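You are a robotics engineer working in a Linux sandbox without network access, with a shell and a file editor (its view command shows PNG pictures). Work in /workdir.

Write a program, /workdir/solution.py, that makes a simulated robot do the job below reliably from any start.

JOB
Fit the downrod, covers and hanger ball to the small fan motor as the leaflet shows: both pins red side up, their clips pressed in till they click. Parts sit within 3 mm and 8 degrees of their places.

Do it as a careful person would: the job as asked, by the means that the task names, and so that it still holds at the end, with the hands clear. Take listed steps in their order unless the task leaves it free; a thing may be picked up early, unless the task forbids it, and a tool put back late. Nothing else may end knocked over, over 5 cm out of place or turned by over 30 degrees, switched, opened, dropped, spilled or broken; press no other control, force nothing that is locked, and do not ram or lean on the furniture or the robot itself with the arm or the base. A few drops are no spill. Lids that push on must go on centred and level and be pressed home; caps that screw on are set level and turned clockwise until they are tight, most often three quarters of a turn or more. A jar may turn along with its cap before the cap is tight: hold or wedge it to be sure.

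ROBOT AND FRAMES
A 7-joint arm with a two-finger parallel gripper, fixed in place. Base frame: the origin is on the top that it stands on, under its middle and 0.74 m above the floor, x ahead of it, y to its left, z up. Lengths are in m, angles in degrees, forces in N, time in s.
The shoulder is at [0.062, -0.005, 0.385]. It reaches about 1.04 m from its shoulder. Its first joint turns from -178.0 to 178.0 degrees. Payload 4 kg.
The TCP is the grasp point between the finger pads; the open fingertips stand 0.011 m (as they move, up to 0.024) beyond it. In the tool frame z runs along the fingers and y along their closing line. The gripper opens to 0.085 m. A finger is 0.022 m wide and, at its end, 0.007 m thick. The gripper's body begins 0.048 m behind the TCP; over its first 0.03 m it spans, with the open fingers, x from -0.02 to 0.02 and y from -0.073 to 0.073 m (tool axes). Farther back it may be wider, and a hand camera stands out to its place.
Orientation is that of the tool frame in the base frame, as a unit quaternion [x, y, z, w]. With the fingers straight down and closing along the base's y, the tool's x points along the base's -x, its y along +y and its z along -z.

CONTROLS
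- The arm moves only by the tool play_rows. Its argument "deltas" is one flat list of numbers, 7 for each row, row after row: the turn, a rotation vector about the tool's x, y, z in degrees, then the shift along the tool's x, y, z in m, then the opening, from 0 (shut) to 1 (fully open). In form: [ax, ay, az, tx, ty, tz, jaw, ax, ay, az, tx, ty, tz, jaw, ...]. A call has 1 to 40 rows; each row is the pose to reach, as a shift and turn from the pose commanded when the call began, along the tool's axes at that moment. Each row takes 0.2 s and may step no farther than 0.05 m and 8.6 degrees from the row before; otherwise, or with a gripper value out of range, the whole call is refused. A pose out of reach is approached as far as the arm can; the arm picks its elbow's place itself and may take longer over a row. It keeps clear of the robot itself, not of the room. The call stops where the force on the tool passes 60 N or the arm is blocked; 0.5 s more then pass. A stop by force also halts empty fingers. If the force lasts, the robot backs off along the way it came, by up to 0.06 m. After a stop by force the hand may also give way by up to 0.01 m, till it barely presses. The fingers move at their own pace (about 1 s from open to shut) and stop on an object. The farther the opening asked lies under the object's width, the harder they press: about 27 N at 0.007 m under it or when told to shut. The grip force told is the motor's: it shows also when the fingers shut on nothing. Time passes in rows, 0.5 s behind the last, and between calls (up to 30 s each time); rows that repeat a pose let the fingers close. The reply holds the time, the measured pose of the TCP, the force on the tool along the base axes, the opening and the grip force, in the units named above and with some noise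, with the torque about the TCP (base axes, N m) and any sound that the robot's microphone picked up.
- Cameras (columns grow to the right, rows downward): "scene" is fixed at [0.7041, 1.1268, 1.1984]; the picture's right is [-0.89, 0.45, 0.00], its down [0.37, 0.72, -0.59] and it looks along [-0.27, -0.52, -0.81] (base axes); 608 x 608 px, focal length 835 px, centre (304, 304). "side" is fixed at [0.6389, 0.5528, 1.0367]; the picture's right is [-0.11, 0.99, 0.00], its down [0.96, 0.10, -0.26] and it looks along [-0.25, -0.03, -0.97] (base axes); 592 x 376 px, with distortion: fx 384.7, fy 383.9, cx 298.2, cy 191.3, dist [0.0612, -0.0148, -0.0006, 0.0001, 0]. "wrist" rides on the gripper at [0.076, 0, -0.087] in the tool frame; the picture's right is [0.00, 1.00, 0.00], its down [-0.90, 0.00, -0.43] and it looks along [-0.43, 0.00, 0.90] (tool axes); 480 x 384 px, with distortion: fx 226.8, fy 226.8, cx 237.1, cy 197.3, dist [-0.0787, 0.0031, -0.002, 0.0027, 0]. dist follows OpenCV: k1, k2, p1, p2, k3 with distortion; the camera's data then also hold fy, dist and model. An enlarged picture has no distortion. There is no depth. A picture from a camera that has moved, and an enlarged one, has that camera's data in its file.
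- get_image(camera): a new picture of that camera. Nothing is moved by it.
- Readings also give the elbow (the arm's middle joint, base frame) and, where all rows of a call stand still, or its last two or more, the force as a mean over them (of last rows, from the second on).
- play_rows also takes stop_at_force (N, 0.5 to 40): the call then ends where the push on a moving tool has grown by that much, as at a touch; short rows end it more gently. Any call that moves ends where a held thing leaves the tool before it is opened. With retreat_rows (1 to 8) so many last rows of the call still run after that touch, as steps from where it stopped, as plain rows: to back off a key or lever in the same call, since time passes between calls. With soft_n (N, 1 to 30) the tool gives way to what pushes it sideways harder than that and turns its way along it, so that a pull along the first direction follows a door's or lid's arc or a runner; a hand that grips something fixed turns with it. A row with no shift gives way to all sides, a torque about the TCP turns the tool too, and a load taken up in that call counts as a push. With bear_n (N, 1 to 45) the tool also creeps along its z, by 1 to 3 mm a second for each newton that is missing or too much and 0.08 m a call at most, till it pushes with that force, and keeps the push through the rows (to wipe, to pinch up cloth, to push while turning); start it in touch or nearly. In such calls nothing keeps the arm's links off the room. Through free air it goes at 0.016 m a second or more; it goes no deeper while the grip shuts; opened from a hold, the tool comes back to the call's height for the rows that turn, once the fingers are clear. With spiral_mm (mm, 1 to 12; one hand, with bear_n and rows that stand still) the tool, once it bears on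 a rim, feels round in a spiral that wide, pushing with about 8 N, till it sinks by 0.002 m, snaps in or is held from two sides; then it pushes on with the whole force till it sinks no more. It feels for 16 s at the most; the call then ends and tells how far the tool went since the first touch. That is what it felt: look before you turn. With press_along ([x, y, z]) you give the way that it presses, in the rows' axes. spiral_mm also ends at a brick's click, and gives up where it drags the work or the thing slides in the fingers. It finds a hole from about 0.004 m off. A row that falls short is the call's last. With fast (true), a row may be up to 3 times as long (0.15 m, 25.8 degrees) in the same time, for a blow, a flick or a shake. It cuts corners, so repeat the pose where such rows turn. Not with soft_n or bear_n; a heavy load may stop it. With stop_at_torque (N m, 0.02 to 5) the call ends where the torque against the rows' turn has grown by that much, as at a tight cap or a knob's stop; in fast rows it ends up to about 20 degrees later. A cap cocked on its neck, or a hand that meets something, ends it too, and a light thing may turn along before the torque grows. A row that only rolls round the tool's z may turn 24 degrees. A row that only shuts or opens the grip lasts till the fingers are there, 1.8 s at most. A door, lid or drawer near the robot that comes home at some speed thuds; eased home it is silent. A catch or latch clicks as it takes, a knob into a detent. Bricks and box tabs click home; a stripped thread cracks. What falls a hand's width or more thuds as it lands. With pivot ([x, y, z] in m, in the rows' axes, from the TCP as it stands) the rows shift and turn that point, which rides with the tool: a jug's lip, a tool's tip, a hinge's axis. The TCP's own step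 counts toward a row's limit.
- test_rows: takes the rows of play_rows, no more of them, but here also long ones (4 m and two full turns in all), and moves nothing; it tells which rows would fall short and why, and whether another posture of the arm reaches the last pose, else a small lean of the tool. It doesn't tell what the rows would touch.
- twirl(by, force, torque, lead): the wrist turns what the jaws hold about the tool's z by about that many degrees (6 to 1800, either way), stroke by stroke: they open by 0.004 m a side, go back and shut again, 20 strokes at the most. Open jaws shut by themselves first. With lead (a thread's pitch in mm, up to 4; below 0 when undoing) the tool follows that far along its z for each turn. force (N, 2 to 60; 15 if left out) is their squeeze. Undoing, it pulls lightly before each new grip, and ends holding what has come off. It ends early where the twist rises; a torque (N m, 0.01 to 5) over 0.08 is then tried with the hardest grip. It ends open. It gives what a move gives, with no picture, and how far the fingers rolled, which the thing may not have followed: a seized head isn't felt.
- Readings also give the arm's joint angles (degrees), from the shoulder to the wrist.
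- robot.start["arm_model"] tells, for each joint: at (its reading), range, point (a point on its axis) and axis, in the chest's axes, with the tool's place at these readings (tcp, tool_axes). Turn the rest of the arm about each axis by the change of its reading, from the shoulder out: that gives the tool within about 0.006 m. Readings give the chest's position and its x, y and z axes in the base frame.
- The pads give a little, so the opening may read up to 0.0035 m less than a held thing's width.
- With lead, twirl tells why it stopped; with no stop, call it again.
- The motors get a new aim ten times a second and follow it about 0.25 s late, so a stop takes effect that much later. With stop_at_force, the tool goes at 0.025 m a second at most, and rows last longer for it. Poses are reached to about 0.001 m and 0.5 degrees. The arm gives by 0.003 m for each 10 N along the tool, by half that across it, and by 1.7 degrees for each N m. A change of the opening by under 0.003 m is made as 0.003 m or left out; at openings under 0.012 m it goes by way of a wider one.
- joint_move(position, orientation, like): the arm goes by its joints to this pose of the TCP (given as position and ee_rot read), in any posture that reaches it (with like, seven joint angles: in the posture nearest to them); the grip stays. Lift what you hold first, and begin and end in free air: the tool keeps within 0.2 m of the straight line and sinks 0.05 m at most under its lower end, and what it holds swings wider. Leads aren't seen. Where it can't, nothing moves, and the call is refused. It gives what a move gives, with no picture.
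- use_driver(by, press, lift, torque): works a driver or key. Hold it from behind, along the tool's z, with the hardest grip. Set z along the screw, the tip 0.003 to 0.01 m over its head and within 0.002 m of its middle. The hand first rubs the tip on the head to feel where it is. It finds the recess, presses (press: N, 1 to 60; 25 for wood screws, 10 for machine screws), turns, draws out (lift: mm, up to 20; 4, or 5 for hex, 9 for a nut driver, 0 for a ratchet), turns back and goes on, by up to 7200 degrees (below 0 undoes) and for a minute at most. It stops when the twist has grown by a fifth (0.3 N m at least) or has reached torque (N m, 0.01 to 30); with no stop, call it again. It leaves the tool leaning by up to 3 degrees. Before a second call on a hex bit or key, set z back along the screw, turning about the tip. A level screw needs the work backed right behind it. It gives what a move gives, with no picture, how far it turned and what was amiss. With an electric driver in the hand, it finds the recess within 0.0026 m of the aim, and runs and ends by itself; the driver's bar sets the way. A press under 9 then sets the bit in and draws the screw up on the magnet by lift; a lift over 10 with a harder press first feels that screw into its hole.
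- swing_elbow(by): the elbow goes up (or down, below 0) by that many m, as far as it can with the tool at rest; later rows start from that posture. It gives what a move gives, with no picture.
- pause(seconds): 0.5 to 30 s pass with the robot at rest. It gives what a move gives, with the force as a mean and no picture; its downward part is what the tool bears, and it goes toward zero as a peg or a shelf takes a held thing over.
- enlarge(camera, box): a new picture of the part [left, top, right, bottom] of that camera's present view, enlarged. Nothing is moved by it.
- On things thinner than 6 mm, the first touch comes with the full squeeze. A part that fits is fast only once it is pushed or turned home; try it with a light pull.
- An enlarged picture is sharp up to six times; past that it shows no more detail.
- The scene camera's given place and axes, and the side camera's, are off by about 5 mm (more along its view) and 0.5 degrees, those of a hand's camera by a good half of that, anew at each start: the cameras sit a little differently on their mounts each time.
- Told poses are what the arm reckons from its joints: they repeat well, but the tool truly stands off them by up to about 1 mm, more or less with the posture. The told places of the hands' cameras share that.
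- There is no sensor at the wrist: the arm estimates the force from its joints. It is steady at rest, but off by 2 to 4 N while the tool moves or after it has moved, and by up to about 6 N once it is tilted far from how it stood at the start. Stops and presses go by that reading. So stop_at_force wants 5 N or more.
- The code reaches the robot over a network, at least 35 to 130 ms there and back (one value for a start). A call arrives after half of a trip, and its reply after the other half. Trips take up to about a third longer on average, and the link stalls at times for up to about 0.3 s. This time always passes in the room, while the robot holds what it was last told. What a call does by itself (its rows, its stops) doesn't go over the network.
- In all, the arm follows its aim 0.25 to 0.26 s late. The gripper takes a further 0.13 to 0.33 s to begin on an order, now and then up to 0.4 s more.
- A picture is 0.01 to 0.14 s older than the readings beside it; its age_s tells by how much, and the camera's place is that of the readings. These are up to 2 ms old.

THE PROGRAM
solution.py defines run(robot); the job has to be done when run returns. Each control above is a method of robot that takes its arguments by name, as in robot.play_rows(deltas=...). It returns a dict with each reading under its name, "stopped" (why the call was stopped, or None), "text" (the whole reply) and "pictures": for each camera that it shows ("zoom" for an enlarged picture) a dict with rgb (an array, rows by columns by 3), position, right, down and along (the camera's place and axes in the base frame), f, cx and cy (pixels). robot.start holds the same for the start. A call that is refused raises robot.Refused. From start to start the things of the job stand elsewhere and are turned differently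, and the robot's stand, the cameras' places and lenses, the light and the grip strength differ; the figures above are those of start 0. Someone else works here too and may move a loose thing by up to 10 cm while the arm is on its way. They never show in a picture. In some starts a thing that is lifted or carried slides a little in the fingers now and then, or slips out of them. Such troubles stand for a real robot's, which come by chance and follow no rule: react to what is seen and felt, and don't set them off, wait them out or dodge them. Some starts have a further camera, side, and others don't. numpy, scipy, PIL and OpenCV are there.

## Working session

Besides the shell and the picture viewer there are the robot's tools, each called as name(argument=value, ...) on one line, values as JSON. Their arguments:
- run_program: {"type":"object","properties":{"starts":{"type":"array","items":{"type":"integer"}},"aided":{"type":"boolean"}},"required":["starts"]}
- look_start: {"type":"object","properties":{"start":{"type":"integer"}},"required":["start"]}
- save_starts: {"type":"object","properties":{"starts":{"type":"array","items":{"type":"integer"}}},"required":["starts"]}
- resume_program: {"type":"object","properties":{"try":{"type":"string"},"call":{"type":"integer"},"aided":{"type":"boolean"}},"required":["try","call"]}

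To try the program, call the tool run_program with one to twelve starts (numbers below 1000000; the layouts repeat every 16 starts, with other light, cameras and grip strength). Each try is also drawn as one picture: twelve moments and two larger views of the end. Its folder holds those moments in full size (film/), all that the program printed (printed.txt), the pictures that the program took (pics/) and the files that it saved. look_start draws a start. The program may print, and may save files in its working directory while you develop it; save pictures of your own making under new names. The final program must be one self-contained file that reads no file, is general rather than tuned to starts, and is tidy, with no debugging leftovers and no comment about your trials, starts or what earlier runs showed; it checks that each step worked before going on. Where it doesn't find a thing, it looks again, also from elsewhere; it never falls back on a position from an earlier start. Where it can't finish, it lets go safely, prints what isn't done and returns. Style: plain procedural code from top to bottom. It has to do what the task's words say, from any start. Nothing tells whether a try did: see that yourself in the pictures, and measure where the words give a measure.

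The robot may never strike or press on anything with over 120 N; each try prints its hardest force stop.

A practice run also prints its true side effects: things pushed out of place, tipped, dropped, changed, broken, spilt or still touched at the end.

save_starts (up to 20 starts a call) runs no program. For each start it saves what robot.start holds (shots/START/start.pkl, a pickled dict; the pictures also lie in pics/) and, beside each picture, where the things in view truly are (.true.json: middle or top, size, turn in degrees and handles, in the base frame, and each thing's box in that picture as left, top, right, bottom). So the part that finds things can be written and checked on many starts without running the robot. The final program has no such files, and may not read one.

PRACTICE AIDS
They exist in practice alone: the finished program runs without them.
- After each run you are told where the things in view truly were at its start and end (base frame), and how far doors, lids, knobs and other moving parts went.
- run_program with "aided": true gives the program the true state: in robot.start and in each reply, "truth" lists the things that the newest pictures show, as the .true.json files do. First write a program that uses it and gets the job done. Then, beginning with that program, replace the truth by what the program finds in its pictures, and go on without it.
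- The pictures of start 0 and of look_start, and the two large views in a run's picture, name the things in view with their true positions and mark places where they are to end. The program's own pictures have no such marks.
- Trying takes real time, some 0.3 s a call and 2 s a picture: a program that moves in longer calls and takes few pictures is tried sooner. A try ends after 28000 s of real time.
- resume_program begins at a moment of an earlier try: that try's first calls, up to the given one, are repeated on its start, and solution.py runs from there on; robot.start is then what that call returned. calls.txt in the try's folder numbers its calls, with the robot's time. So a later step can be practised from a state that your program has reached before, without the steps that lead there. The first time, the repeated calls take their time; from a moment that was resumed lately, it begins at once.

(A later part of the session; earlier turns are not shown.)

```bash
cd /workdir; cat src/h_fit.py
```

```text
# ---------------------------------------------------------------- places on the motor

# In the leaflet's order: what each part goes on, and its seat in that part's frame.
SEATS = {"rod": ("motor", (0, 0, 91)), "lower pin": ("motor", (SLEEVE, 0, LOWER_HOLE)),
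         "lower clip": ("lower pin", -PIN_HOLE * X - CLIP_PIVOT), "cover": ("rod", (0, 0, -9)), "ring": ("rod", (0, 0, 53)),
         "canopy": ("rod", (0, 0, 63)), "ball": ("rod", (0, 0, 104)), "upper pin": ("ball", (SLEEVE, 0, BALL_HOLE)),
         "upper clip": ("upper pin", -PIN_HOLE * X - CLIP_PIVOT)}
# Parts that are lined up with the motor however their hosts have turned, and the point of the host that they go by.
SQUARE_WITH_MOTOR = {"ball": (0, 0, 136), "upper pin": (0, 0, BALL_HOLE),
                     "lower clip": (-PIN_HOLE, 0, 0), "upper clip": (-PIN_HOLE, 0, 0)}
# The loose part whose cross holes a pin has to find.
PIERCED = {"lower pin": "rod", "upper pin": "ball"}
# How far from its seat a part is halted to be lined up, and from where on it has entered its way there.
HALTS = dict(rod=(62, 46, 40, 35), pin=(58, 51, 48.5, 46), clip=(24, 21, 18, 15.3), cover=(185, 168, 163, 112),
             ring=(120, 104, 36, 30), canopy=(110, 94, 24, 19), ball=(72, 60, 55, 51))
ENTRY = dict(rod=32, pin=42, clip=12, cover=160, ring=99, canopy=89, ball=48)
# The point of a part to look at while it is fitted, and how much round it.
FOCUS = dict(rod=((0, 0, 10), 110), pin=((-30, 0, 0), 90), clip=((0, 3, 12), 55), cover=((0, 0, 45), 150),
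             ring=((0, 0, 0), 100), canopy=((0, 0, 20), 150), ball=((0, 0, 15), 100))
# How far a fitted part may have shifted since it was last seen.
PLAY = dict(rod=(0.2, 0.2, 0.2, 0.6, 0.6, 1), pin=(0.8, 0.3, 0.3, 2.5, 0.6, 0.6), clip=(1, 1, 1.5, 3, 3, 4),
            cover=(0.6, 0.6, 0.5, 0.6, 0.6, 1), ring=(0.6, 0.6, 1, 1, 1, 1), canopy=(0.8, 0.8, 1, 1, 1, 1),
            ball=(0.8, 0.8, 0.3, 0.5, 0.5, 0.7))
IN_THE_FINGERS = np.array([1.5, 0.4, 1.5, 1.5, 3, 1.5])


def way_out(name):
    """The direction, in the part's frame, from which it is pushed to its seat."""
    return X if kind(name) == "pin" else Z


def seat_of(name, short=0.0):
    """Where a part is to end, or so far short of that."""
    host, place = SEATS[name]
    T = things[host]["T"]
    if name in SQUARE_WITH_MOTOR:
        point, motor = SQUARE_WITH_MOTOR[name], things["motor"]["T"]
        T = shift(carry(T, point) - carry(motor, point)) @ motor
    return T @ shift(place + short * way_out(name))


def off_seat(name):
    return inverse(seat_of(name)) @ pose_of(name)


def misfit(name):
    """How far a part is short of its seat, how far beside the way to it, and by how much it is turned."""
    D = off_seat(name)
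    short = float(D[:3, 3] @ way_out(name))
    angle = angle_between(D[:3, 2], Z) if things[name]["shape"].get("plain") else apart(D, np.eye(4))[1]
    return short, float(np.linalg.norm(D[:3, 3] - short * way_out(name))), angle


def roll_of(name):
    """How far a pin or a clip is turned about the pin's axis."""
    return heading(off_seat(name)[1:3, 1])


def yaw_of(name):
    """How far a part is turned about the vertical."""
    return heading(off_seat(name)[:3, 0])


def is_seated(name):
    short, beside, angle = misfit(name)
    return abs(short) < 2.5 and beside < 3 and angle < (4 if name in ("rod", "ball") else 6)


def is_entered(name):
    """Whether the part is so far on its way that it can only be moved along it."""
    short, beside, _ = misfit(name)
    return -10 < short < ENTRY[kind(name)] and beside < 12


def lies_in_hole(name):
    """Whether this is a pin so far in that it can only slide and roll."""
    return kind(name) == "pin" and is_entered(name) and misfit(name)[0] < 30


def stands_in_pin(name):
    """Whether this is a clip that has been let go with its leg in the pin's hole, however the pin has rolled."""
    if kind(name) != "clip" or things[name]["held"] or things[name].get("lost"):
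        return False
    *aside, along = carry(inverse(off_seat(name)), CLIP_PIVOT)
    return np.hypot(*aside) < 4 and 3 < along < 14


def stands_askew(name):
    """Whether a clip is out of line with its pin, and it is still worth trying to square it. Once clicked it can't turn."""
    thing = things[name]
    if not stands_in_pin(name) or "clicked" in thing:
        return False
    return thing.get("upset") or angle_between(off_seat(name)[:3, 0], X) > 5.5 + thing.get("squared", 0)


def needs_pin_set(name):
    """Whether the pin has to be set right for this clip: it is not home, or it has rolled aside with the clip.

    The lower pin is out of sight later on, so it is left with the least roll."""
    thing, pin = things[name], SEATS[name][0]
    if not stands_in_pin(name):
        return not is_done(pin)
    most = 20 if not has_clicked(name) else 2.5 if pin == "lower pin" else 5.5
    return (misfit(pin)[0] > 2 or abs(roll_of(name)) > most) and thing.get("righted", 0) < 3


def is_barred(name):
    """Whether this is a pin whose cross holes have turned away before it is in."""
    return name in PIERCED and not is_entered(name) and abs(wrapped(yaw_of(PIERCED[name]), 180)) > 4


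def is_done(name):
    thing = things[name]
    return not thing["held"] and not thing.get("lost") and ("clicked" in thing if kind(name) == "clip" else is_seated(name))


# ---------------------------------------------------------------- watching the part at hand

def hosts_of(name):
    """The fitted parts to measure along with this one, each allowed its play, and the motor if it is near."""
    host = SEATS[name][0]
    free = [n for n in (host, "ball" if name == "upper clip" else "rod") if n not in ("motor", name)]
    for n in free:
        doubt(things[n], PLAY[kind(n)])
    return list(dict.fromkeys(free)), ["motor"] if name in ("rod", "lower pin", "lower clip", "cover") else []


def doubt_grip(body, way, spread):
    """Doubts how a part sits in the fingers. A clip can only lie flat between the pads."""
    flat = 0.1 if "wire" in body["shape"] else 1.0
    return doubt(body, spread * [1, 1, 1, flat, 1, flat], inverse(body["T"]) @ shift(way["pinch"]))


def spun_guesses(name):
    """Ways in which the rod or the ball may have turned about its axis."""
    thing = things[name]
    spins = range(-40, 41, 8) if name in ("rod", "ball") else ()
    return [doubt(dict(thing, T=thing["T"] @ turn(Z, spin)), [1, 1, 1, 1, 1, 4]) for spin in spins]


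def rolled_guesses(name):
    """Ways in which a pin may lie in its hole."""
    thing, short = things[name], misfit(name)[0]
    frame = inverse(tool_now()) if thing["held"] else np.eye(4)
    poses = [frame @ seat_of(name, s) @ turn(X, roll) for s in {0, 6, 3 * round(short / 3)} for roll in range(0, 360, 15)]
    return [doubt(dict(T=T, shape=thing["shape"], held=thing["held"]), [3, 0.5, 0.5, 8, 1, 1]) for T in poses]


def standing_guesses(name, rolls):
    """Ways in which a clip may stand in its pin's hole. Its straight leg alone would pass for a clip seen edge-on."""
    yaws, play = ((0,), 3) if "clicked" in things[name] else (range(-30, 31, 15), 10)
    poses = [seat_of(name, 0.5) @ turned_about(turn(Z, yaw), CLIP_PIVOT, turn(X, roll)) for roll in rolls for yaw in yaws]
    return [doubt(dict(things[name], T=T), [1, 1, 1, 8, 3, play], shift(CLIP_PIVOT)) for T in poses]


def slid_guesses(name):
    """Ways in which the held part may have slid down or swung between the pads, or been squared up by them."""
    thing = things[name]
    pinch, down, starts = thing["way"]["pinch"], unit(-tool_now()[2, :3] * [1, 0, 1]), [thing["T"]]
    if kind(name) == "pin":
        face = max((side * thing["T"][:3, k] for k in (1, 2) for side in (1, -1)), key=lambda normal: normal[1])
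        squared = turned_about(thing["T"], pinch, aligning(face, Y))
        starts = [squared, thing["T"]] if angle_between(face, Y) > 4 else [squared]
    poses = [shift(length * down) @ turned_about(T, pinch, turn(Y, angle))
             for T, angle, length in product(starts, range(-36, 37, 9), (0, 5, 10, 15))]
    return [doubt_grip(dict(T=T, shape=thing["shape"], held=True), thing["way"], 2 * IN_THE_FINGERS) for T in poses]


def finds_it_slid(name, gain):
    """Looks whether quite another pose of the held part agrees better by so much, and if so takes note of that."""
    thing = things[name]
    views = both_cameras(middle_of(name), frame_size(thing["shape"]) + 30)
    before = best_fit(views, [thing], [thing], bystanders(), (0,))[0]
    guesses = rolled_guesses(name) if lies_in_hole(name) else slid_guesses(name) + spun_guesses(name)
    quality, _, body = likeliest(views, name, guesses)
    if quality < max(SEEN, before + gain):
        return False
    thing.update(T=body["T"], anchor=body["T"], quality=0.0)
    return True


def sees_load(name, free=(), fixed=(), wider=0.0):
    """Measures how the held part sits in the fingers, together with the given things. Returns whether it is seen.

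    The wrist camera alone tells little of a part's place between the pads: it only corrects what both cameras saw last."""
    thing, (point, size) = things[name], FOCUS[kind(name)]
    free_pin = kind(name) == "pin" and not is_entered(name)
    for again in (True, False):
        views = both_cameras(carry(pose_of(name), point), size + wider)
        wrist, scene = (share_in_sight(view, name) for view in views)
        if wrist + scene < 0.2:
            return True
        from_both = scene > (0.35 if free_pin else 0.2)
        slack = 1.0 if from_both else 0.1 if free_pin or kind(name) == "clip" else 0.4
        thing["T"] = thing["T" if from_both else "anchor"]
        doubt_grip(thing, thing["way"], IN_THE_FINGERS * [slack, 1, slack, 1, slack, 1])
        quality = observe(views, [name, *free], fixed)
        edge_on = kind(name) == "clip" and not from_both
        gain = 0.1 if free_pin and not from_both else 0.04
        if quality > max(0.7, thing["quality"] - 0.07) or edge_on or not (again and finds_it_slid(name, gain)):
            break
    thing.update(quality=quality, from_both=from_both, anchor=thing["T" if from_both else "anchor"])
    return quality > SEEN


def look_at_load(name, wider=0.0):
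    """Measures the held part against what it is to go on."""
    if not sees_load(name, *hosts_of(name), wider):
        raise Trouble(f"the {name} is not seen in the fingers")


def has_slid(name):
    """Whether the part sits in the fingers too differently from the grip that was planned."""
    way = things[name]["way"]
    distance, angle = apart(*(T @ shift(way["pinch"]) for T in (way["T"], inverse(things[name]["T"]))))
    return distance > 3 or angle > 6


def follow_motor():
    """Measures whether the motor has slid on the board, by the lowest part that shows, and moves all on it along."""
    stack = ["motor"] + [n for n in SEATS if is_entered(n) and not things[n]["held"] and not things[n].get("lost")]
    lead, height = ("ball", 220) if "ball" in stack else ("rod", 215) if "cover" in stack else ("motor", 105)
    before = doubt_resting(things[lead], [2, 2, 0.02, 0.01, 0.01, 0.7 if lead == "motor" else 0.05])["T"]
    observe(both_cameras(carry(things["motor"]["T"], height * Z), 90), [lead])
    slid = things[lead]["T"] @ inverse(before)
    for name in stack:
        things[name]["T"] = slid @ (before if name == lead else things[name]["T"])


def sees_in_place(name):
    """Measures a part that rests on the motor against what it rests on. Returns whether it is seen."""
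    thing, spread = things[name], 3 * np.array(PLAY[kind(name)])
    views = both_cameras(middle_of(name), frame_size(thing["shape"]) + 25)
    guesses, fair = (rolled_guesses(name), 0.75) if lies_in_hole(name) else (spun_guesses(name), 0.85)
    if guesses and (before := best_fit(views, [doubt(thing, spread)], [thing], bystanders(), (0,))[0]) < fair:
        quality, _, body = likeliest(views, name, guesses)
        if quality > before + 0.06:
            thing["T"] = body["T"]
    free, fixed = hosts_of(name)
    doubt(thing, spread)
    thing["quality"] = observe(views, [name, *free], fixed)
    return thing["quality"] > SEEN


def sees_standing(name, views):
    """Measures how a clip stands in its pin, which is also the best measure of the pin's roll. Returns whether it does."""
    thing, pin = things[name], SEATS[name][0]
    quality, _, body = likeliest(views, name, standing_guesses(name, range(-12, 13, 6)))
    if quality < 0.8:
        quality, _, body = likeliest(views, name, standing_guesses(name, range(-110, 111, 10)))
    thing.update(T=body["T"], lost=quality < 0.7)
    if not stands_in_pin(name):
        return False
    things[pin].update(T=things[pin]["T"] @ turn(X, roll_of(name) - roll_of(pin) + (0 if "clicked" in thing else 5)), lost=False)
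    free, fixed = hosts_of(name)
    doubt(thing, PLAY["clip"], shift(CLIP_PIVOT))
    thing["quality"] = observe(views, [name, *free], fixed)
    return stands_in_pin(name)


def look_at_resting(name):
    thing = things[name]
    if is_entered(name):
        sees_in_place(name)
    else:
        tilt = 4 if kind(name) == "pin" else 2
        if kind(name) == "pin" and thing["T"][2, 0] < -0.99:   # on its head it can only stand plumb
            thing["T"], tilt = turned_about(thing["T"], thing["T"][:3, 3], aligning(-thing["T"][:3, 0], Z)), 0.2
        doubt_resting(thing, [1, 1, 0.7, 2, 2, 2] if kind(name) == "clip" else [2, 2, 1, tilt, tilt, 3])
        thing["quality"] = observe(both_cameras(middle_of(name), frame_size(thing["shape"])), [name])
    if thing["quality"] < SEEN:
        thing["lost"] = True
        raise Trouble(f"the {name} is not seen where it was")


def inspect_pin(name):
    """Looks down on a pin in its hole for how far it is in and where its red face points."""
    look_from(carry(things[name]["T"], 5.5 * X), heading(seat_of(name)[:3, 0]), 0, 200)
    follow_motor()
    quality, _, body = likeliest(both_cameras(middle_of(name), 110), name, rolled_guesses(name))
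    things[name].update(T=body["T"], lost=quality < SEEN)


def inspect_clip(name):
    """Looks at a clip that should stand in its pin: face-on and, if that leaves open how it is turned, from the side.

    One that has clicked can't have left its pin, nor that its hole."""
    (pin, place), clicked, views = SEATS[name], "clicked" in things[name], []
    for azimuth, lean in (0, 25), (65, 15), (-65, 15):
        look_from(carry(seat_of(name), 20 * Z), heading(-seat_of(name)[:3, 0]) + azimuth, lean, 190)
        follow_motor()
        views = both_cameras(carry(seat_of(name), 18 * Z), 100) + views
        if sees_standing(name, views) and (clicked or len(views) > 2 or share_in_sight(views[1], name) > 0.4):
            return
    things[name]["lost"] = True
    inspect_pin(pin)
    things[pin]["lost"] &= not clicked
    things[name].update(T=things[pin]["T"] @ shift(place), lost=not clicked)


def look_at_fitted(name):
    """Measures a part that has been let go on the motor, if need be from other sides; if it is not there, it is lost."""
< truncated lines 303-613 >
...om the wrist camera."""
    halts, tool = [short * way_out(name) for short in HALTS[kind(name)]], inverse(things[name]["T"])
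    if name == "ball":
        beside = halts[0] - 45 * unit(tool[:3, 0] * [1, 1, 0])
        return [beside, *halts] if can_stand(seat_of(name) @ shift(beside) @ tool, 10) else halts
    if kind(name) != "clip":
        return halts
    beside = np.array([-30.0, 0, 44])
    farther = (0, 0, 40), (-40, 0, 0), (-30, -40, 40), (-40, 0, 60), (-80, -40, 40)
    ways = [[beside]] + [[beside + step, beside] for step in farther]
    return next((way for way in ways if shows_clip(name, way)), ways[0]) + halts


def bring_in(name):
    """Carries the held part to its way in and along that till it is about to enter. Returns False if it slides on the way."""
    stations = stations_of(name)
    travel_low(seat_of(name) @ shift(stations[0]) @ inverse(things[name]["T"]), OVER_LOOSE_PARTS, 20)
    follow_motor()
    aim = show_pin(name, stations[-1]) if kind(name) == "pin" else None
    for here, onward in zip(stations, stations[1:]):
        look_at_load(name, wider=2 * np.linalg.norm(np.cross(here, way_out(name))))
        if has_slid(name) and not is_entered(name):
            return False
        aim = amended_aim(name, stations[-1], aim)
        if glide(shift(seat_of(name)[:3, :3] @ (onward - stations[-1])) @ aim, pace=3, stop_at_force=8):
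            break
    return True


def roll_by(pin, degrees):
    """Turns the hand, and with it a pin in its hole, about the hole's axis."""
    head, axis, angles = pose_of(pin)[:3, 3], seat_of(pin)[:3, 0], np.linspace(0, degrees, 2 + int(abs(degrees) / 10))[1:]
    if degrees:
        glide(*[turned_about(rig["aim"], head, turn(axis, angle)) for angle in angles], pace=1, stop_at_force=8)
    if not things[pin]["held"]:
        things[pin]["T"] = things[pin]["T"] @ turn(X, degrees)


def roll_upright(name):
    """Rolls the held pin in its hole till it stands as this grip is to leave it."""
    for _ in range(4):
        look_at_load(name)
        roll = roll_of(name) - things[name]["way"]["roll"]
        if abs(roll) < 1.5:
            return
        roll_by(name, -np.clip(0.95 * roll, -90, 90))


def step_aside(name, line, step):
    """Moves the hand across the part's way in, to this step beside the point where it stood before."""
    axes = seat_of(name)[:3, :3]
    aside = ((line - rig["aim"][:3, 3]) @ axes + step) * (1 - way_out(name))
    glide(shift(axes @ aside) @ rig["aim"], pace=1)


def slide_home(name):
    """Lowers the part to its seat; where it catches on an edge, eases it back and tries a little to the side."""
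    caught, tries, steps = np.inf, 0, sidesteps(name, 0.9)
    for _ in range(30):
        stopped = push(name, -0.6, min(7 + tries / 2, 10))
        look_at_load(name)
        left = misfit(name)[0]
        if left < 7:
            return
        push(name, left + (3 if stopped else 5), 15)
        if left < caught - 2:
            look_at_load(name)
            steer(name, seat_of(name, misfit(name)[0]), pace=1, stop_at_force=12)
            line, tries = rig["aim"][:3, 3], 0
        if tries == len(steps):
            break
        step_aside(name, line, steps[tries])
        caught, tries = left, tries + 1
    raise Trouble(f"the {name} does not slide home")


def push_through(name):
    """Pushes a pin through the cross holes; where it catches, draws it back till the rod stands free and tries to the side.

    Quick strokes carry the upper pin's tip over the holes' edges, on which it is apt to lodge and tip the rod."""
    end, line, stood, steps = things[name]["way"]["short"], rig["aim"][:3, 3], things["motor"]["T"], sidesteps(name, 0.5)
    while steps and apart(stood, things["motor"]["T"])[0] < 25:
        left, seat = misfit(name)[0], seat_of(name)
        target = max(end - 1.2, 27 if left > 31 else 8 if left > 12 else -2)
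        stopped = push(name, target, None if name == "upper pin" and target > 0 else 7)
        follow_motor()
        look_at_load(name)
        left = misfit(name)[0]
        if target < end and left < end + 5.5:
            return
        if stopped or left > target + 4:
            push(name, left + min(apart(seat, seat_of(name))[0], 9) + 6, 15, pace=3)
            step_aside(name, line, steps.pop(0) * (2 if left > 39 else 1))
            follow_motor()
    raise Trouble(f"the {name} does not slide home")


def find_hole(name):
    """Sinks the clip's straight leg into the pin's hole."""
    for aside in sidesteps(name, 0.6)[:6]:
        push(name, min(misfit(name)[0], 5), 6, pace=0.8)
        look_at_load(name)
        short, beside, _ = misfit(name)
        if short < 8 and beside < 2.2:
            return
        if short < 11.5 or abs(roll_of(SEATS[name][0])) > 10:
            break
        push(name, HALTS["clip"][-2], 15)
        look_at_load(name)
        steer(name, seat_of(name, HALTS["clip"][-1]) @ shift(aside), pace=3, stop_at_force=8)
    raise Trouble(f"the {name} does not find the pin's hole")


def has_clicked(name):
    """Whether the clip has been heard to snap home, which it may also do as the load comes off it."""
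    if "snap" in rig.pop("heard", ""):
        things[name].update(clicked=True, righted=0)
    return "clicked" in things[name]


def press_down(name, line, down, length):
    """Presses a clip in small steps till it clicks, the tool going through a point and at most so far beyond it.

    Under load the arm yields to the side, and under mere fingertips the rod tips away; each step makes up for that."""
    bias, line = rig["force"], line - seat_of(name)[:3, 3]
    for _ in range(50):
        off = seat_of(name)[:3, 3] + line - tool_now()[:3, 3]
        if has_clicked(name) or np.linalg.norm(rig["force"] - bias) > 33 or -off @ down > length:
            return
        aside = off - down * (off @ down)
        step = 1.2 if held() or np.linalg.norm(aside) < 1.5 else 0.0
        glide(shift(0.85 * aside + step * down) @ rig["aim"], pace=0.7)
        if not (held() or has_clicked(name)):
            follow_motor()


def ease_up(name):
    """Draws a held clip that has not clicked up a little and lets it down again, in case it has gone past its seat."""
    start = rig["aim"]
    for height in np.arange(0.6, 3.1, 0.6):
        if has_clicked(name):
            return
        glide(shift(0, 0, height) @ start, pace=0.7)
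    if not has_clicked(name):
        glide(start, pace=0.7)


def to_hole(name):
    """The level step that would bring a clip's tip to where it belongs, and draw the pin fully home."""
    seat = seat_of(name) @ shift(-max(0.45, misfit(SEATS[name][0])[0]), 0, 0)
    return -seat[:3, :2] @ (inverse(seat) @ pose_of(name))[:2, 3]


def best_reach(name, ways):
    """The best of these ways for the empty hand to come to a clip in its pin; a tight one only if there is no other."""
    goal = goals_for(name, 30)[0]
    for slack in (0, 1, 2, 3):
        for _, way in cheapest(ways, lambda way: way["cost"] + cost_of_fitting(name, dict(way, slack=slack), goal, {}), 8):
            return way
    raise Trouble(f"there is no way to reach the {name}")


def reach_for_clip(name, way, point, last):
    """Brings the empty fingers down to so high over a clip in its pin, lined up on this point of it.

    Returns where the tool would touch it."""
    def on_clip():
        return shift(carry(pose_of(name), point) - carry(seat_of(name), point)) @ seat_of(name) @ way["T"]

    ready_jaws(way["opening"])
    travel(shift(0, 0, 35) @ on_clip())
    for height, pace in (14, 2), (last, 0.8):
        follow_motor()
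        glide(shift(0, 0, height) @ on_clip() @ inverse(tool_now()) @ rig["aim"], pace=pace, stop_at_force=8)
    return on_clip()[:3, 3]


def press_from_above(name):
    """Presses a clip that stands in its pin home with the fingertips, straight towards the pin's axis, or it would topple.

    A narrow gap between them keeps the loop from swivelling, but at the top of the rod it would drag that aside."""
    _, aside, up = carry(off_seat(name), CLIP_TOP) - CLIP_PIVOT
    slant, gap = -heading((up, aside)), 4.5 if name == "lower clip" else 0.0
    way, down = best_reach(name, fingertip_presses(slant, gap)), -(seat_of(name) @ turn(X, slant))[:3, 2]
    press_down(name, reach_for_clip(name, way, CLIP_PIVOT, 3), down, 7)
    glide(shift(-12 * down) @ rig["reading"], pace=3)
    withdraw(40)
    if not has_clicked(name):
        things[name]["upset"] = True
        raise Trouble(f"the {name} did not click")


def square_up(name):
    """Shuts the fingers on the loop of a clip that stands askew in its pin, and turns it into line."""
    thing, yaw = things[name], yaw_of(name)
    thing.update(squared=thing.get("squared", 0) + 1, upset=False)
    square = best_reach(name, loop_pinches())
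    way = best_reach(name, [dict(square, T=turn(Z, a) @ square["T"], cost=20 * abs(a - yaw), yaw=a)
                            for a in np.linspace(yaw, 0, 6)])
    reach_for_clip(name, way, 24 * Z, 0)
    set_jaws(0)
    glide(turned_about(rig["aim"], carry(thing["T"], 24 * Z), turn(Z, -way["yaw"])), pace=1, dwell=3, stop_at_force=8)
    ease_up(name)
    thing.update(T=inverse(tool_now()) @ seat_of(name, misfit(name)[0]), held=True, gripped=rig["width"])
    let_go(name)


def right_pin(name):
    """Takes a clip's pin by its head and sets it right. A clip that stands in it goes along."""
    thing, pin, goes_along = things[name], SEATS[name][0], stands_in_pin(name)
    free_hand()
    before = things[pin]["T"]
    thing["righted"] = thing.get("righted", 0) + goes_along
    fetch(pin)
    fit_held(pin)
    if goes_along:
        thing["T"] = things[pin]["T"] @ inverse(before) @ thing["T"]


def click_home(name):
    """Presses the held clip into its pin, then rolls the pin back upright.

    The upper clip is leant till the middle of its loop is over the pin, or the press would tip the rod."""
    pin, centring, lean = SEATS[name][0], to_hole(name), 6 if name == "upper clip" else 0
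    down = -(seat_of(name) @ turn(X, lean))[:3, 2]
    roll_by(pin, lean)
    unloaded, line = shift(centring) @ rig["aim"], tool_now()[:3, 3] + centring
    press_down(name, line, down, misfit(name)[0] + 4.5)
    glide(shift(down * ((tool_now()[:3, 3] - line) @ down + 0.3)) @ unloaded, pace=1.5)
    off = line - tool_now()[:3, 3]
    glide(shift(off - down * (off @ down)) @ rig["aim"], pace=0.7)
    ease_up(name)
    for _ in range(3):
        sees_in_place(pin)
        if abs(roll_of(pin)) < 3.5:
            break
        roll_by(pin, -np.clip(0.9 * roll_of(pin), -6, 6))


def set_clip(name):
    """Puts the held clip into its pin. It is left standing there if the grip can't press it home, or it slides up the pads."""
    thing = things[name]
    find_hole(name)
    if thing["way"]["short"] == 0:
        click_home(name)
    thing["T"] = inverse(tool_now()) @ seat_of(name, 0 if has_clicked(name) else 1.2)


def fit_held(name):
    """Fits the part that is held, lets go and looks at it. Does nothing more if it slides on its way there."""
    if not is_entered(name):
        if not bring_in(name):
            return
    elif kind(name) == "pin":
        roll_upright(name)
    else:
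        look_at_load(name)
        steer(name, seat_of(name, misfit(name)[0] + 0.5), pace=3, stop_at_force=8)
    if kind(name) == "clip":
        set_clip(name)
    elif kind(name) == "pin":
        push_through(name)
    else:
        slide_home(name)
    let_go(name)
    if kind(name) != "clip":
        look_at_fitted(name)


def back_off(name):
    """Gets the hand away from the work. A part that would stay where it is on its way in is left there."""
    if not held():
        return withdraw()
    short, beside, _ = misfit(name)
    if is_entered(name) and dict(clip="clicked" in things[name], pin=short < 22).get(kind(name), True):
        let_go(name)
    elif beside < 12 and short < HALTS[kind(name)][0]:
        push(name, HALTS[kind(name)][0], 15)


def free_hand():
    """Lets go of what is held, if anything: where it is, or else on the board."""
    if held():
        back_off(held())
    if held():
        put_aside(held())


def recover(name):
    """After trouble, backs off and looks at what may have been upset. A clip is kept in the fingers."""
    back_off(held() or name)
    if held() and kind(held()) != "clip":
        put_aside(held())
    if kind(name) != "clip":
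        if not held() and is_entered(name):
            look_at_fitted(name)
        if name in PIERCED and (things[name].get("lost") or not is_entered(name)):
            look_from(seat_of(name)[:3, 3], outward(seat_of(name)[:3, 3]), -5, 220)
            follow_motor()
            sees_in_place(PIERCED[name])
    elif not held() and np.linalg.norm(off_seat(name)[:3, 3]) < 25:
        inspect_clip(name)
    elif lies_in_hole(SEATS[name][0]):
        inspect_pin(SEATS[name][0])


def work_on(name):
    """Does what the part, or for a clip its pin, needs next. Returns False if it needs nothing more."""
    if kind(name) == "clip" and needs_pin_set(name):
        right_pin(name)
    elif stands_askew(name):
        square_up(name)
    elif is_barred(name):
        free_hand()
        fetch(PIERCED[name])
        fit_held(PIERCED[name])
    elif is_done(name):
        return False
    elif stands_in_pin(name):
        press_from_above(name)
    else:
        fetch(name)
        fit_held(name)
    if stands_in_pin(name):
        inspect_clip(name)
    return True


def fit_part(name):
    """Works on the part till it is seen to be fitted; tries anew when something goes wrong."""
    troubled = False
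    for _ in range(18):
        try:
            if troubled:
                recover(name)
            troubled = False
            if not work_on(name):
                return
        except Impasse:
            if held() or not is_done(name):
                raise
            return
        except Trouble as trouble:
            print(f"Trying again: {trouble}.")
            troubled = True
    if held() or not is_done(name):
        raise Impasse(f"the {name} could not be fitted")


def survey():
    """Finds the kit, measures the cameras on it and finds the parts."""
    find_kit()
    calibrate()
    over(230, -50)
    calibrate_scene_camera()
    for name in ("lower clip", "upper clip"):
        things[name] = estimate(holder_poses(name)[0], PLAY["clip"], SHAPES["clip"])
    search(["cover", "canopy", "rod", "ball", "ring", "lower pin", "upper pin"])


def run(robot):
    set_up(robot)
    left = list(SEATS)
    try:
        survey()
        while left:
            fit_part(left[0])
            if misfit(name := left.pop(0))[2] > 8:
                print(f"The {name} is in, but does not seem to stand square.")
    except (Trouble, robot.Refused) as trouble:
        print(f"Stopped: {trouble}. Not fitted: {', '.join(left)}.")
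    with suppress(Trouble, robot.Refused):
        free_hand()
        glide(raised(rig["aim"], 60), stop_at_force=15)
```

```bash
cd /workdir; sed -n 300,616p src/h_fit.py
```

```text
def look_at_fitted(name):
    """Measures a part that has been let go on the motor, if need be from other sides; if it is not there, it is lost."""
    thing, short = things[name], misfit(name)[0]
    sunk = shift(-short * seat_of(name)[:3, 2]) @ thing["T"]
    guesses = [thing["T"]] if kind(name) == "pin" or short < 1 else [sunk, thing["T"]]
    for azimuth in (None, 0, 90, -90):
        if azimuth is not None:
            look_from(middle_of(name), outward(middle_of(name)) + azimuth, -5, 260)
        for thing["T"] in guesses:
            thing["lost"] = not sees_in_place(name)
            if not thing["lost"]:
                return
    if lies_in_hole(name):
        inspect_pin(name)


# ---------------------------------------------------------------- taking and laying down

def steer(name, pose, **how):
    """Moves the held part from where it is seen to be to the pose."""
    return glide(pose @ inverse(pose_of(name)) @ rig["aim"], **how)


def withdraw(distance=50.0):
    """Takes the open hand away by the clearest of a few straight ways."""
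    back, closing = -rig["aim"][:3, 2], rig["aim"][:3, 1]

    def room(way):
        poses = [shift(way * h) @ tool_now() for h in (3, 7, 12, 20, 30, distance)]
        return sum(min(hand_room(T, rig["width"], ["table"]), 4) for T in poses) - 100 * (not in_reach(poses[-1], 3))

    inward = unit((rig["arm"]["points"][0] - rig["aim"][:3, 3]) * [1, 1, 0])
    ways = [Z, back, unit(back + Z), unit(back + 0.5 * inward), unit(Z + 0.5 * inward), unit(back - 0.5 * back[2] * Z)]
    way = max(ways, key=room)
    glide(shift(10 * unit(way - closing * (way @ closing))) @ rig["aim"], shift(way * distance) @ rig["aim"], pace=8)


def ready_jaws(opening):
    """Orders an opening for the empty hand, once nothing stands between the fingers or close beside them.

    The fingers would leave out a small change, so that is made by way of a wider opening."""
    openings = [opening + 8, opening] if 0.7 < abs(rig["width"] - opening) < 3.5 else [opening]
    for _ in range(5):
        if min(hand_room(tool_now(), width, ["table"]) for width in np.linspace(rig["width"], openings[0], 8)) > 5:
            break
        withdraw(35)
    for opening in openings:
        set_jaws(opening)


def let_go(name):
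    """Opens the fingers and takes the hand away.

    For a clip they open no wider than the rod beside it allows, and leave it straight away from the pin, not to roll that."""
    thing = things[name]
    thing.update(T=pose_of(name), held=False)
    for opening in (5.5, 6.5, 8) if kind(name) == "clip" else (thing["way"]["opening"],):
        if rig["width"] < thing["gripped"] + 2:
            set_jaws(opening)
    if stands_in_pin(name):
        glide(shift(thing["T"][:3, :3] @ [0, 4, 17]) @ rig["aim"], pace=3, stop_at_force=10)
    withdraw()


def as_gripped(name):
    """The pose in which a part is to be taken. A clip that leans in its block is set square, or it would jam there."""
    T = things[name]["T"]
    if kind(name) != "clip" or T[2, 2] < 0.95 or is_entered(name):
        return T
    across = kit()[:3, 0] * np.sign(kit()[:3, 0] @ T[:3, 0])
    return turned_about(T, carry(T, CLIP_FOOT + 5 * Z), aligning(T[:3, 0], across))


def pick(name, way):
    """Comes down on the part and takes it. Returns False if it turns out not to lie as the grip needs it."""
    thing = things[name]
    if kind(name) == "clip":
        look_from(middle_of(name), heading(-thing["T"][:3, 0]), 25, 190)
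        look_at_resting(name)
    ready_jaws(way["opening"])
    travel(above(thing["T"] @ way["T"], 45, way))
    for height in (15, 0):
        look_at_resting(name)
        if np.isinf(cost_of_taking(name, way, as_gripped(name), -0.8)):
            return False
        onto = as_gripped(name) @ way["T"]
        if glide(above(onto, height, way) @ inverse(tool_now()) @ rig["aim"], pace=3 if height else 1.5, stop_at_force=8):
            raise Trouble(f"the hand met something on its way to the {name}")
    in_hand = shift((inverse(tool_now()) @ onto)[:3, 3] * [1, 0, 1]) @ inverse(way["T"])
    set_jaws(max(0.0, way["width"] - 8))
    if rig["width"] > way["width"] + 1:
        glide(rig["aim"], dwell=3)
    if not max(0.5, way["width"] - 4) < rig["width"] < way["width"] + 2.5:
        set_jaws(way["opening"])
        thing["lost"] = True
        rig["missed"].append(onto)
        raise Trouble(f"the fingers did not close on the {name}")
    thing.update(T=in_hand, anchor=in_hand, held=True, way=way, gripped=rig["width"])
    return True


def lift(name):
    """Lifts the part that was just taken; one that sticks is left where it is."""
    start = rig["aim"]
    freed = start @ shift(0, 0, -30) if things[name]["way"].get("ducks") else shift(0, 0, 14) @ start
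    if glide(freed, pace=2.5, stop_at_force=9 if kind(name) == "clip" else 20):
        glide(start, pace=2, stop_at_force=9)
        let_go(name)
        raise Trouble(f"the {name} sticks")
    glide(shift(0, 0, 16) @ freed, raised(freed, 31), pace=5)
    leave_the_edge(name)
    if not sees_load(name):
        raise Trouble(f"the {name} is not seen in the fingers")


def leave_the_edge(name):
    """Carries a part that was lifted near the board's edge in over it, as far as the way is clear."""
    start, middle = rig["aim"], middle_of(name)
    steps = [length * turn(Z, azimuth)[:3, 0] for length in (30, 60, 90, 120) for azimuth in range(0, 360, 20)]
    gains = [(safety(middle + step) - safety(middle) - 0.15 * np.linalg.norm(step), shift(step) @ start) for step in steps]
    for T in best_first(gains, 10) if inside_board(middle) < 60 else []:
        if way_is_clear([T], [12]):
            return glide(T, pace=5, stop_at_force=10)


def sidesteps(name, step):
    """Small steps to the sides of a part's way in, first across the edges of the cross holes."""
    first = Z if kind(name) == "pin" else X
    return [step * k * side for k in (1, 2, 3) for side in (first, -first, Y, -Y)]


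def lay_down(name, place):
    """Sets the held part down by feel, then looks how it has come to rest."""
    travel_low(shift(0, 0, 45) @ place @ inverse(things[name]["T"]), 0, 12, pace=5, stop_at_force=12)
    for height in (28, 14) if kind(name) in ("rod", "clip") else (6,):
        sees_load(name)
        steer(name, shift(0, 0, height) @ place, pace=4, stop_at_force=6)
    for aside in [0 * X] + sidesteps(name, 0.5):
        steer(name, shift(0, 0, -0.5) @ place @ shift(aside), pace=1.2, stop_at_force=6)
        if kind(name) != "clip" or pose_of(name)[2, 3] < place[2, 3] + 4:
            break
        steer(name, shift(0, 0, 13) @ place @ shift(aside), pace=2)
    let_go(name)
    if kind(name) != "clip":
        look_from(middle_of(name), outward(middle_of(name)), -10, 260)
        if not recognise(name, things[name]["T"], fallen=True):
            things[name]["lost"] = True


def put_aside(name):
    """Lays the held part down on an open spot: upright if the grip allows that, else as it hangs."""
    part, way = kind(name), present_grip(name)
    for gap, rest in product((0, 12), (rests(part)[0], grounded(part, pose_of(name)))):
        for poses in places(name, rest) if clears_floor(part, shift(0, 0, gap) @ rest, way) else []:
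            for _, place in cheapest(poses, lambda T: cost_of_taking(name, way, shift(0, 0, gap) @ T, -0.8), 18):
                return lay_down(name, shift(0, 0, gap) @ place)
    raise Impasse(f"there is no place to put the {name} down")


def goals_for(name, first, last=0.0):
    """The ways through which the part may go, from so far short of its seat to so far.

    A symmetric part may go in with a spin; a pin that lies rolled in its hole may be left with some of that roll."""
    options = [(0, 0, 0)]
    if things[name]["shape"].get("plain"):
        options = [(0, spin, 0) for spin in range(0, 360, 15)]
    elif name in ("rod", "ball"):
        options = [(abs(wrapped(spin - yaw_of(name))), spin, 0) for spin in (0, 180)]
    elif kind(name) == "pin" and is_entered(name):
        options += [(5 * abs(roll), 0, roll) for roll in range(-150, 151, 15) if abs(roll) < abs(roll_of(name)) - 20]
    stops = list(np.linspace(last, first, int((first - last) / 45) + 2))
    if kind(name) == "clip" and not things[name]["held"]:
        stops.append(last - 2)
    return [dict(cost=cost, spin=spin, roll=roll, short=last,
                 poses=[seat_of(name, short) @ turn(Z, spin) @ turn(X, roll) for short in stops]) for cost, spin, roll in options]


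def aimed(name, way, goal):
    """The grip together with where it is to leave the part. A symmetric part's turn is counted from that goal."""
    thing, spin = things[name], turn(Z, goal["spin"])
    thing["T"] = thing["T"] @ inverse(spin)
    return dict(way, T=spin @ way["T"], short=goal["short"], roll=goal["roll"])


def exchange(name):
    """Names the other end of the rod its top, or gives the name of the first pin or clip to the second."""
    if name == "rod":
        things[name]["T"] = things[name]["T"] @ shift(0, 0, ROD_LENGTH) @ turn(Y, 180)
    else:
        twin = name.replace("lower", "upper")
        things[name], things[twin] = things[twin], things[name]


def choose_plan(name):
    """A grip, then either the goal to push the part to or the place to lay it down for a better grip.

    As a last resort there is neither: the part is just to be taken out of its corner."""
    if is_entered(name):
        rolled = kind(name) == "pin" and abs(roll_of(name)) > 5
        return plan_taking(name, goals_for(name, max(misfit(name)[0], 0)), False, rolling_grips() if rolled else ())
    choice = not things[name]["held"] and name in ("rod", "lower pin", "lower clip")
    resorts = dict(pin=[(0, True), (14, False), (14, True)], clip=[(6, False), (0, True)]).get(kind(name), [(0, True)])
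    for last, relay in [(0, False), *resorts]:
        for _ in range(1 + choice):
            if plan := plan_taking(name, goals_for(name, HALTS[kind(name)][0], last), relay):
                return plan
            if choice:
                exchange(name)
    if not things[name]["held"]:
        ways = (dict(way, ducks=ducks) for ducks in (False, True) for way in grips(kind(name)))
        for _, way in cheapest(ways, lambda way: cost_of_taking(name, way, things[name]["T"]), 12):
            return way, None, None
    return None


def follow_plan(name, way, goal, place):
    """Takes the part as planned, and lays it down again if that is the plan. Returns whether it is held ready to be fitted."""
    entered = is_entered(name)
    if goal:
        way = aimed(name, way, goal)
    if held():
        things[name].update(way=way, anchor=things[name]["T"])
    elif not pick(name, way):
        return False
    elif not entered:
        lift(name)
    if has_slid(name):
        return False
    if place is not None:
        lay_down(name, place)
    elif goal is None:
        put_aside(name)
    return goal is not None


def fetch(name):
    """Gets the part into a grip in which it can be fitted. Where there is none, it looks at the part anew, once."""
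    for fitted in filter(is_done, ("cover", "ring", "canopy")):   # their seats on the rod are known better than they are seen
        things[fitted]["T"] = seat_of(fitted)
    looked_anew = False
    for _ in range(12):
        lost = [n for n, thing in things.items() if thing.get("lost")]
        if lost and not held():
            search(lost, [middle_of(n) for n in lost])
        plan = choose_plan(name)
        if plan is None and held():
            free_hand()
        elif plan is None and (looked_anew or is_entered(name)):
            break
        elif plan is None:
            things[name]["lost"] = looked_anew = True
            rig["missed"].clear()
        elif follow_plan(name, *plan):
            return
    raise Impasse(f"there is no way to take the {name}")


# ---------------------------------------------------------------- fitting parts

def push(name, short, force=None, pace=1.5):
    """Pushes the held part on till it is so far short of its seat. Returns whether it met that force first.

    With no force to stop at, it goes in one quick stroke."""
    way = things["motor"]["T"][:3, :3] @ way_out(name)
    how = dict(pace=pace, stop_at_force=force) if force else {}
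    return glide(shift(way * (short - misfit(name)[0])) @ rig["aim"], **how)


def is_shown(name, tools, joints):
    """Whether the scene camera sees the held part with the tool at the first of these poses, and it can go through them all."""
    points = hand_points(rig["width"])
    if joints is None or not in_reach(tools[0], 3) or any(clearance(carry(T, points)) < 3 for T in steps_through(tools, 8)):
        return False
    view = dict(make_view(rig["cameras"]["scene"], "scene"), tool=tools[0], links=links(joints, 14))
    return share_in_sight(view, name) > 0.45


def shows_clip(name, stations):
    tools = [seat_of(name) @ shift(station) @ inverse(things[name]["T"]) for station in stations]
    return can_stand(tools[0], 4) and is_shown(name, tools, postures(tools[0], rig["joints"])[0])


def amended_aim(name, station, aim):
    """The aim that brings the held part to this station by the last look, merged with that by the looks before.

    The arm stops a little off each time, and the wrist camera alone misjudges a pin's height."""
    seen = seat_of(name) @ shift(station) @ inverse(pose_of(name)) @ rig["aim"]
    if aim is None:
        return seen
    unsure = kind(name) == "pin" and not things[name].get("from_both")
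    return part_way(aim, seen, 0.25 if unsure else 0.5 if apart(aim, seen)[0] < 1.5 else 1.0)


def show_pin(name, station):
    """Where the hand hides the held pin from the scene camera, turns it aside for a look. Returns the aim that this gives."""
    start, head, back, aim = rig["aim"], pose_of(name)[:3, 3], shift(6 * seat_of(name)[:3, 0]), None
    for yaw in (0, 25, -25, 40, -40, 55, -55):
        aside = back @ turned_about(start, head, turn(Z, yaw))
        joints = settle_near(aside, rig["joints"])
        if is_shown(name, [aside, start], joints) and not (yaw and beyond_range(joints, 4).any()):
            if yaw:
                glide(aside, pace=3)
                look_at_load(name, wider=30)
                aim = amended_aim(name, station, None)
                glide(start, pace=3)
            break
    return aim


def stations_of(name):
    """Where the part is halted on its way in, from its seat.

    A clip is first held where both cameras see it, the ball where it doesn't hide the rod from the wrist camera."""
    halts, tool = [short * way_out(name) for short in HALTS[kind(name)]], inverse(things[name]["T"])
    if name == "ball":
        beside = halts[0] - 45 * unit(tool[:3, 0] * [1, 1, 0])
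```

```bash
cd /workdir; ls runs | tail -5; ls runs/044*; cat t/spun2.py; cat t/full.py; cat t/stress.py; cat stress.json
```

```text
044_start309
044_start310
044_start311
045_start309
045_start311
runs/044_start300:
calls.txt
film
film.png
pics
printed.txt
solution.py

runs/044_start301:
calls.txt
film
film.png
pics
printed.txt
solution.py

runs/044_start302:
calls.txt
film
film.png
pics
printed.txt
solution.py

runs/044_start303:
calls.txt
film
film.png
pics
printed.txt
solution.py

runs/044_start304:
calls.txt
film
film.png
pics
printed.txt
solution.py

runs/044_start305:
calls.txt
film
film.png
pics
printed.txt
solution.py

runs/044_start306:
calls.txt
film
film.png
pics
printed.txt
solution.py

runs/044_start307:
calls.txt
film
film.png
pics
printed.txt
solution.py

runs/044_start308:
calls.txt
film
film.png
pics
printed.txt
solution.py

runs/044_start309:
calls.txt
film
film.png
pics
printed.txt
solution.py

runs/044_start310:
calls.txt
film
film.png
pics
printed.txt
solution.py

runs/044_start311:
calls.txt
film
film.png
pics
printed.txt
solution.py
# the ball's spin search at the upper pin's first station and during its push: false alarms, and recovery from a wrong estimate
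import sys,glob,re
from dev import *
def test(w,s,err):
    things.clear()
    for nm,(T,h) in w['things'].items(): things[nm]=estimate(T,[1]*6,SHAPES[nm.split()[-1]],h)
    b=things['ball']; b['T']=b['T']@turn(Z,err); T0=b['T']
    before=best_fit([w,s],[doubt(b,3*np.array(PLAY['ball']))],[b],bystanders(),(0,))[0]
    q,l,body=likeliest([w,s],'ball',spun_guesses('ball'))
    return '%+d: %.2f>%.2f yaw %+.0f'%(err,before,q,wrapped(heading((inverse(things['motor']['T'])@body['T'])[:3,0]),180))
if sys.argv[1]=='real':
    for n,m in ((640,648),(664,672),(677,678)):
        w0=view('045_start309',[int(x) for x in re.findall(r'view (\d+) wrist',open('runs/045_start309/log.txt').read().split('>> bring_in upper pin')[1])][0])
        vs=[]
        for k,cam in ((n,'wrist'),(n+1,'scene')):
            v=make_view(load('runs/044_start309/pics/%03d_zoom.png'%k),cam); rig['tool']=v['tool']; vs.append(v)
        vs[1]['drift']=vs[0]['drift']; vs[0]['things']=w0['things']; print(n,test(*vs,0))
    sys.exit()
for b in sys.argv[1:]:
  for d in sorted(glob.glob(f'runs/{b}_start*')):
    L=open(d+'/log.txt').read()
    if '>> push_through upper pin' not in L: continue
    out=[]
    for key,errs in (('>> bring_in upper pin',(0,10,-20)),('>> push_through upper pin',(0,))):
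        n=int(re.search(r'view (\d+) wrist',L.split(key)[-1])[1])
        w=view(d[5:],n); s=view(d[5:],n+1,rig['lens']); s['drift']=w['drift']
        out+=[test(w,s,e) for e in errs]
    print(d[5:].replace('_start',' '),' | '.join(out),flush=True)
_run = run
def run(robot):
    try: _run(Traced(robot))
    except Exception:
        log(traceback.format_exc()); print(traceback.format_exc()[-400:])
    log('END real', int(time.time() - _t0))
import os, json
_start = int(os.getcwd().split('start')[-1]); _todo = json.load(open('/workdir/stress.json')).get(str(_start), {})
log('STRESS', _todo)
def true_clips():
    seen = set()
    for cam in ('wrist', 'scene'):
        for t in rig['robot'].get_image(camera=cam).get('truth', []):
            c = carry(inverse(kit()), 1000 * np.array(t['centre']))
            if any(k in t['name'] for k in ('clip', 'pin')) and np.hypot(*c[:2]) < 60 and tuple(c) not in seen:
                seen.add(tuple(c)); log('TRUE', t['name'], c, 'yaw %.1f' % wrapped(t['yaw'] - heading(kit()[:3, 0])), 'tilt', t.get('tilt'))
_press_down = press_down
def press_down(name, line, down, length):
    if held() and _todo.pop('weak ' + name, None): log('INJECT weak'); length = misfit(name)[0] - 2.5
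    return _press_down(name, line, down, length)
for _n_ in _todo.get('skip', []): SEATS.pop(_n_)
_let_go = let_go
def let_go(name):
    hurt = False
    if 'clicked' in things[name] and 'yaw ' + name in _todo:
        log('INJECT yaw'); hurt = True
        glide(turned_about(rig['aim'], pose_of(name)[:3, 3], turn(Z, _todo.pop('yaw ' + name))), pace=1, stop_at_force=6)
    if is_entered(name) and 'roll ' + name in _todo:
        log('INJECT roll'); hurt = True
        push(name, 4, 10); roll_by(name, _todo.pop('roll ' + name)); push(name, 0.5, 6)
    _let_go(name)
    if hurt: things[name]['T'] = seat_of(name)
    if kind(name) in ('pin', 'clip') and is_entered(name): true_clips()
_travel = travel
def travel(goal):
    name = held()
    if name and 'drop ' + name in _todo:
        up = _todo.pop('drop ' + name); log('INJECT drop')
        glide(raised(rig['aim'], up))
        rig['robot'].play_rows(deltas=[0, 0, 0, 0, 0, 0, min(1, (rig['width'] + 14) / 85)])
        glide(rig['aim'], dwell=4)
    return _travel(goal)
_wrap('press_from_above', lambda *a: true_clips())
_run = run
def run(robot):
    try: _run(Traced(robot))
    except Exception:
        log(traceback.format_exc()); print(traceback.format_exc()[-400:])
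    log('END real', int(time.time() - _t0))
{}
```

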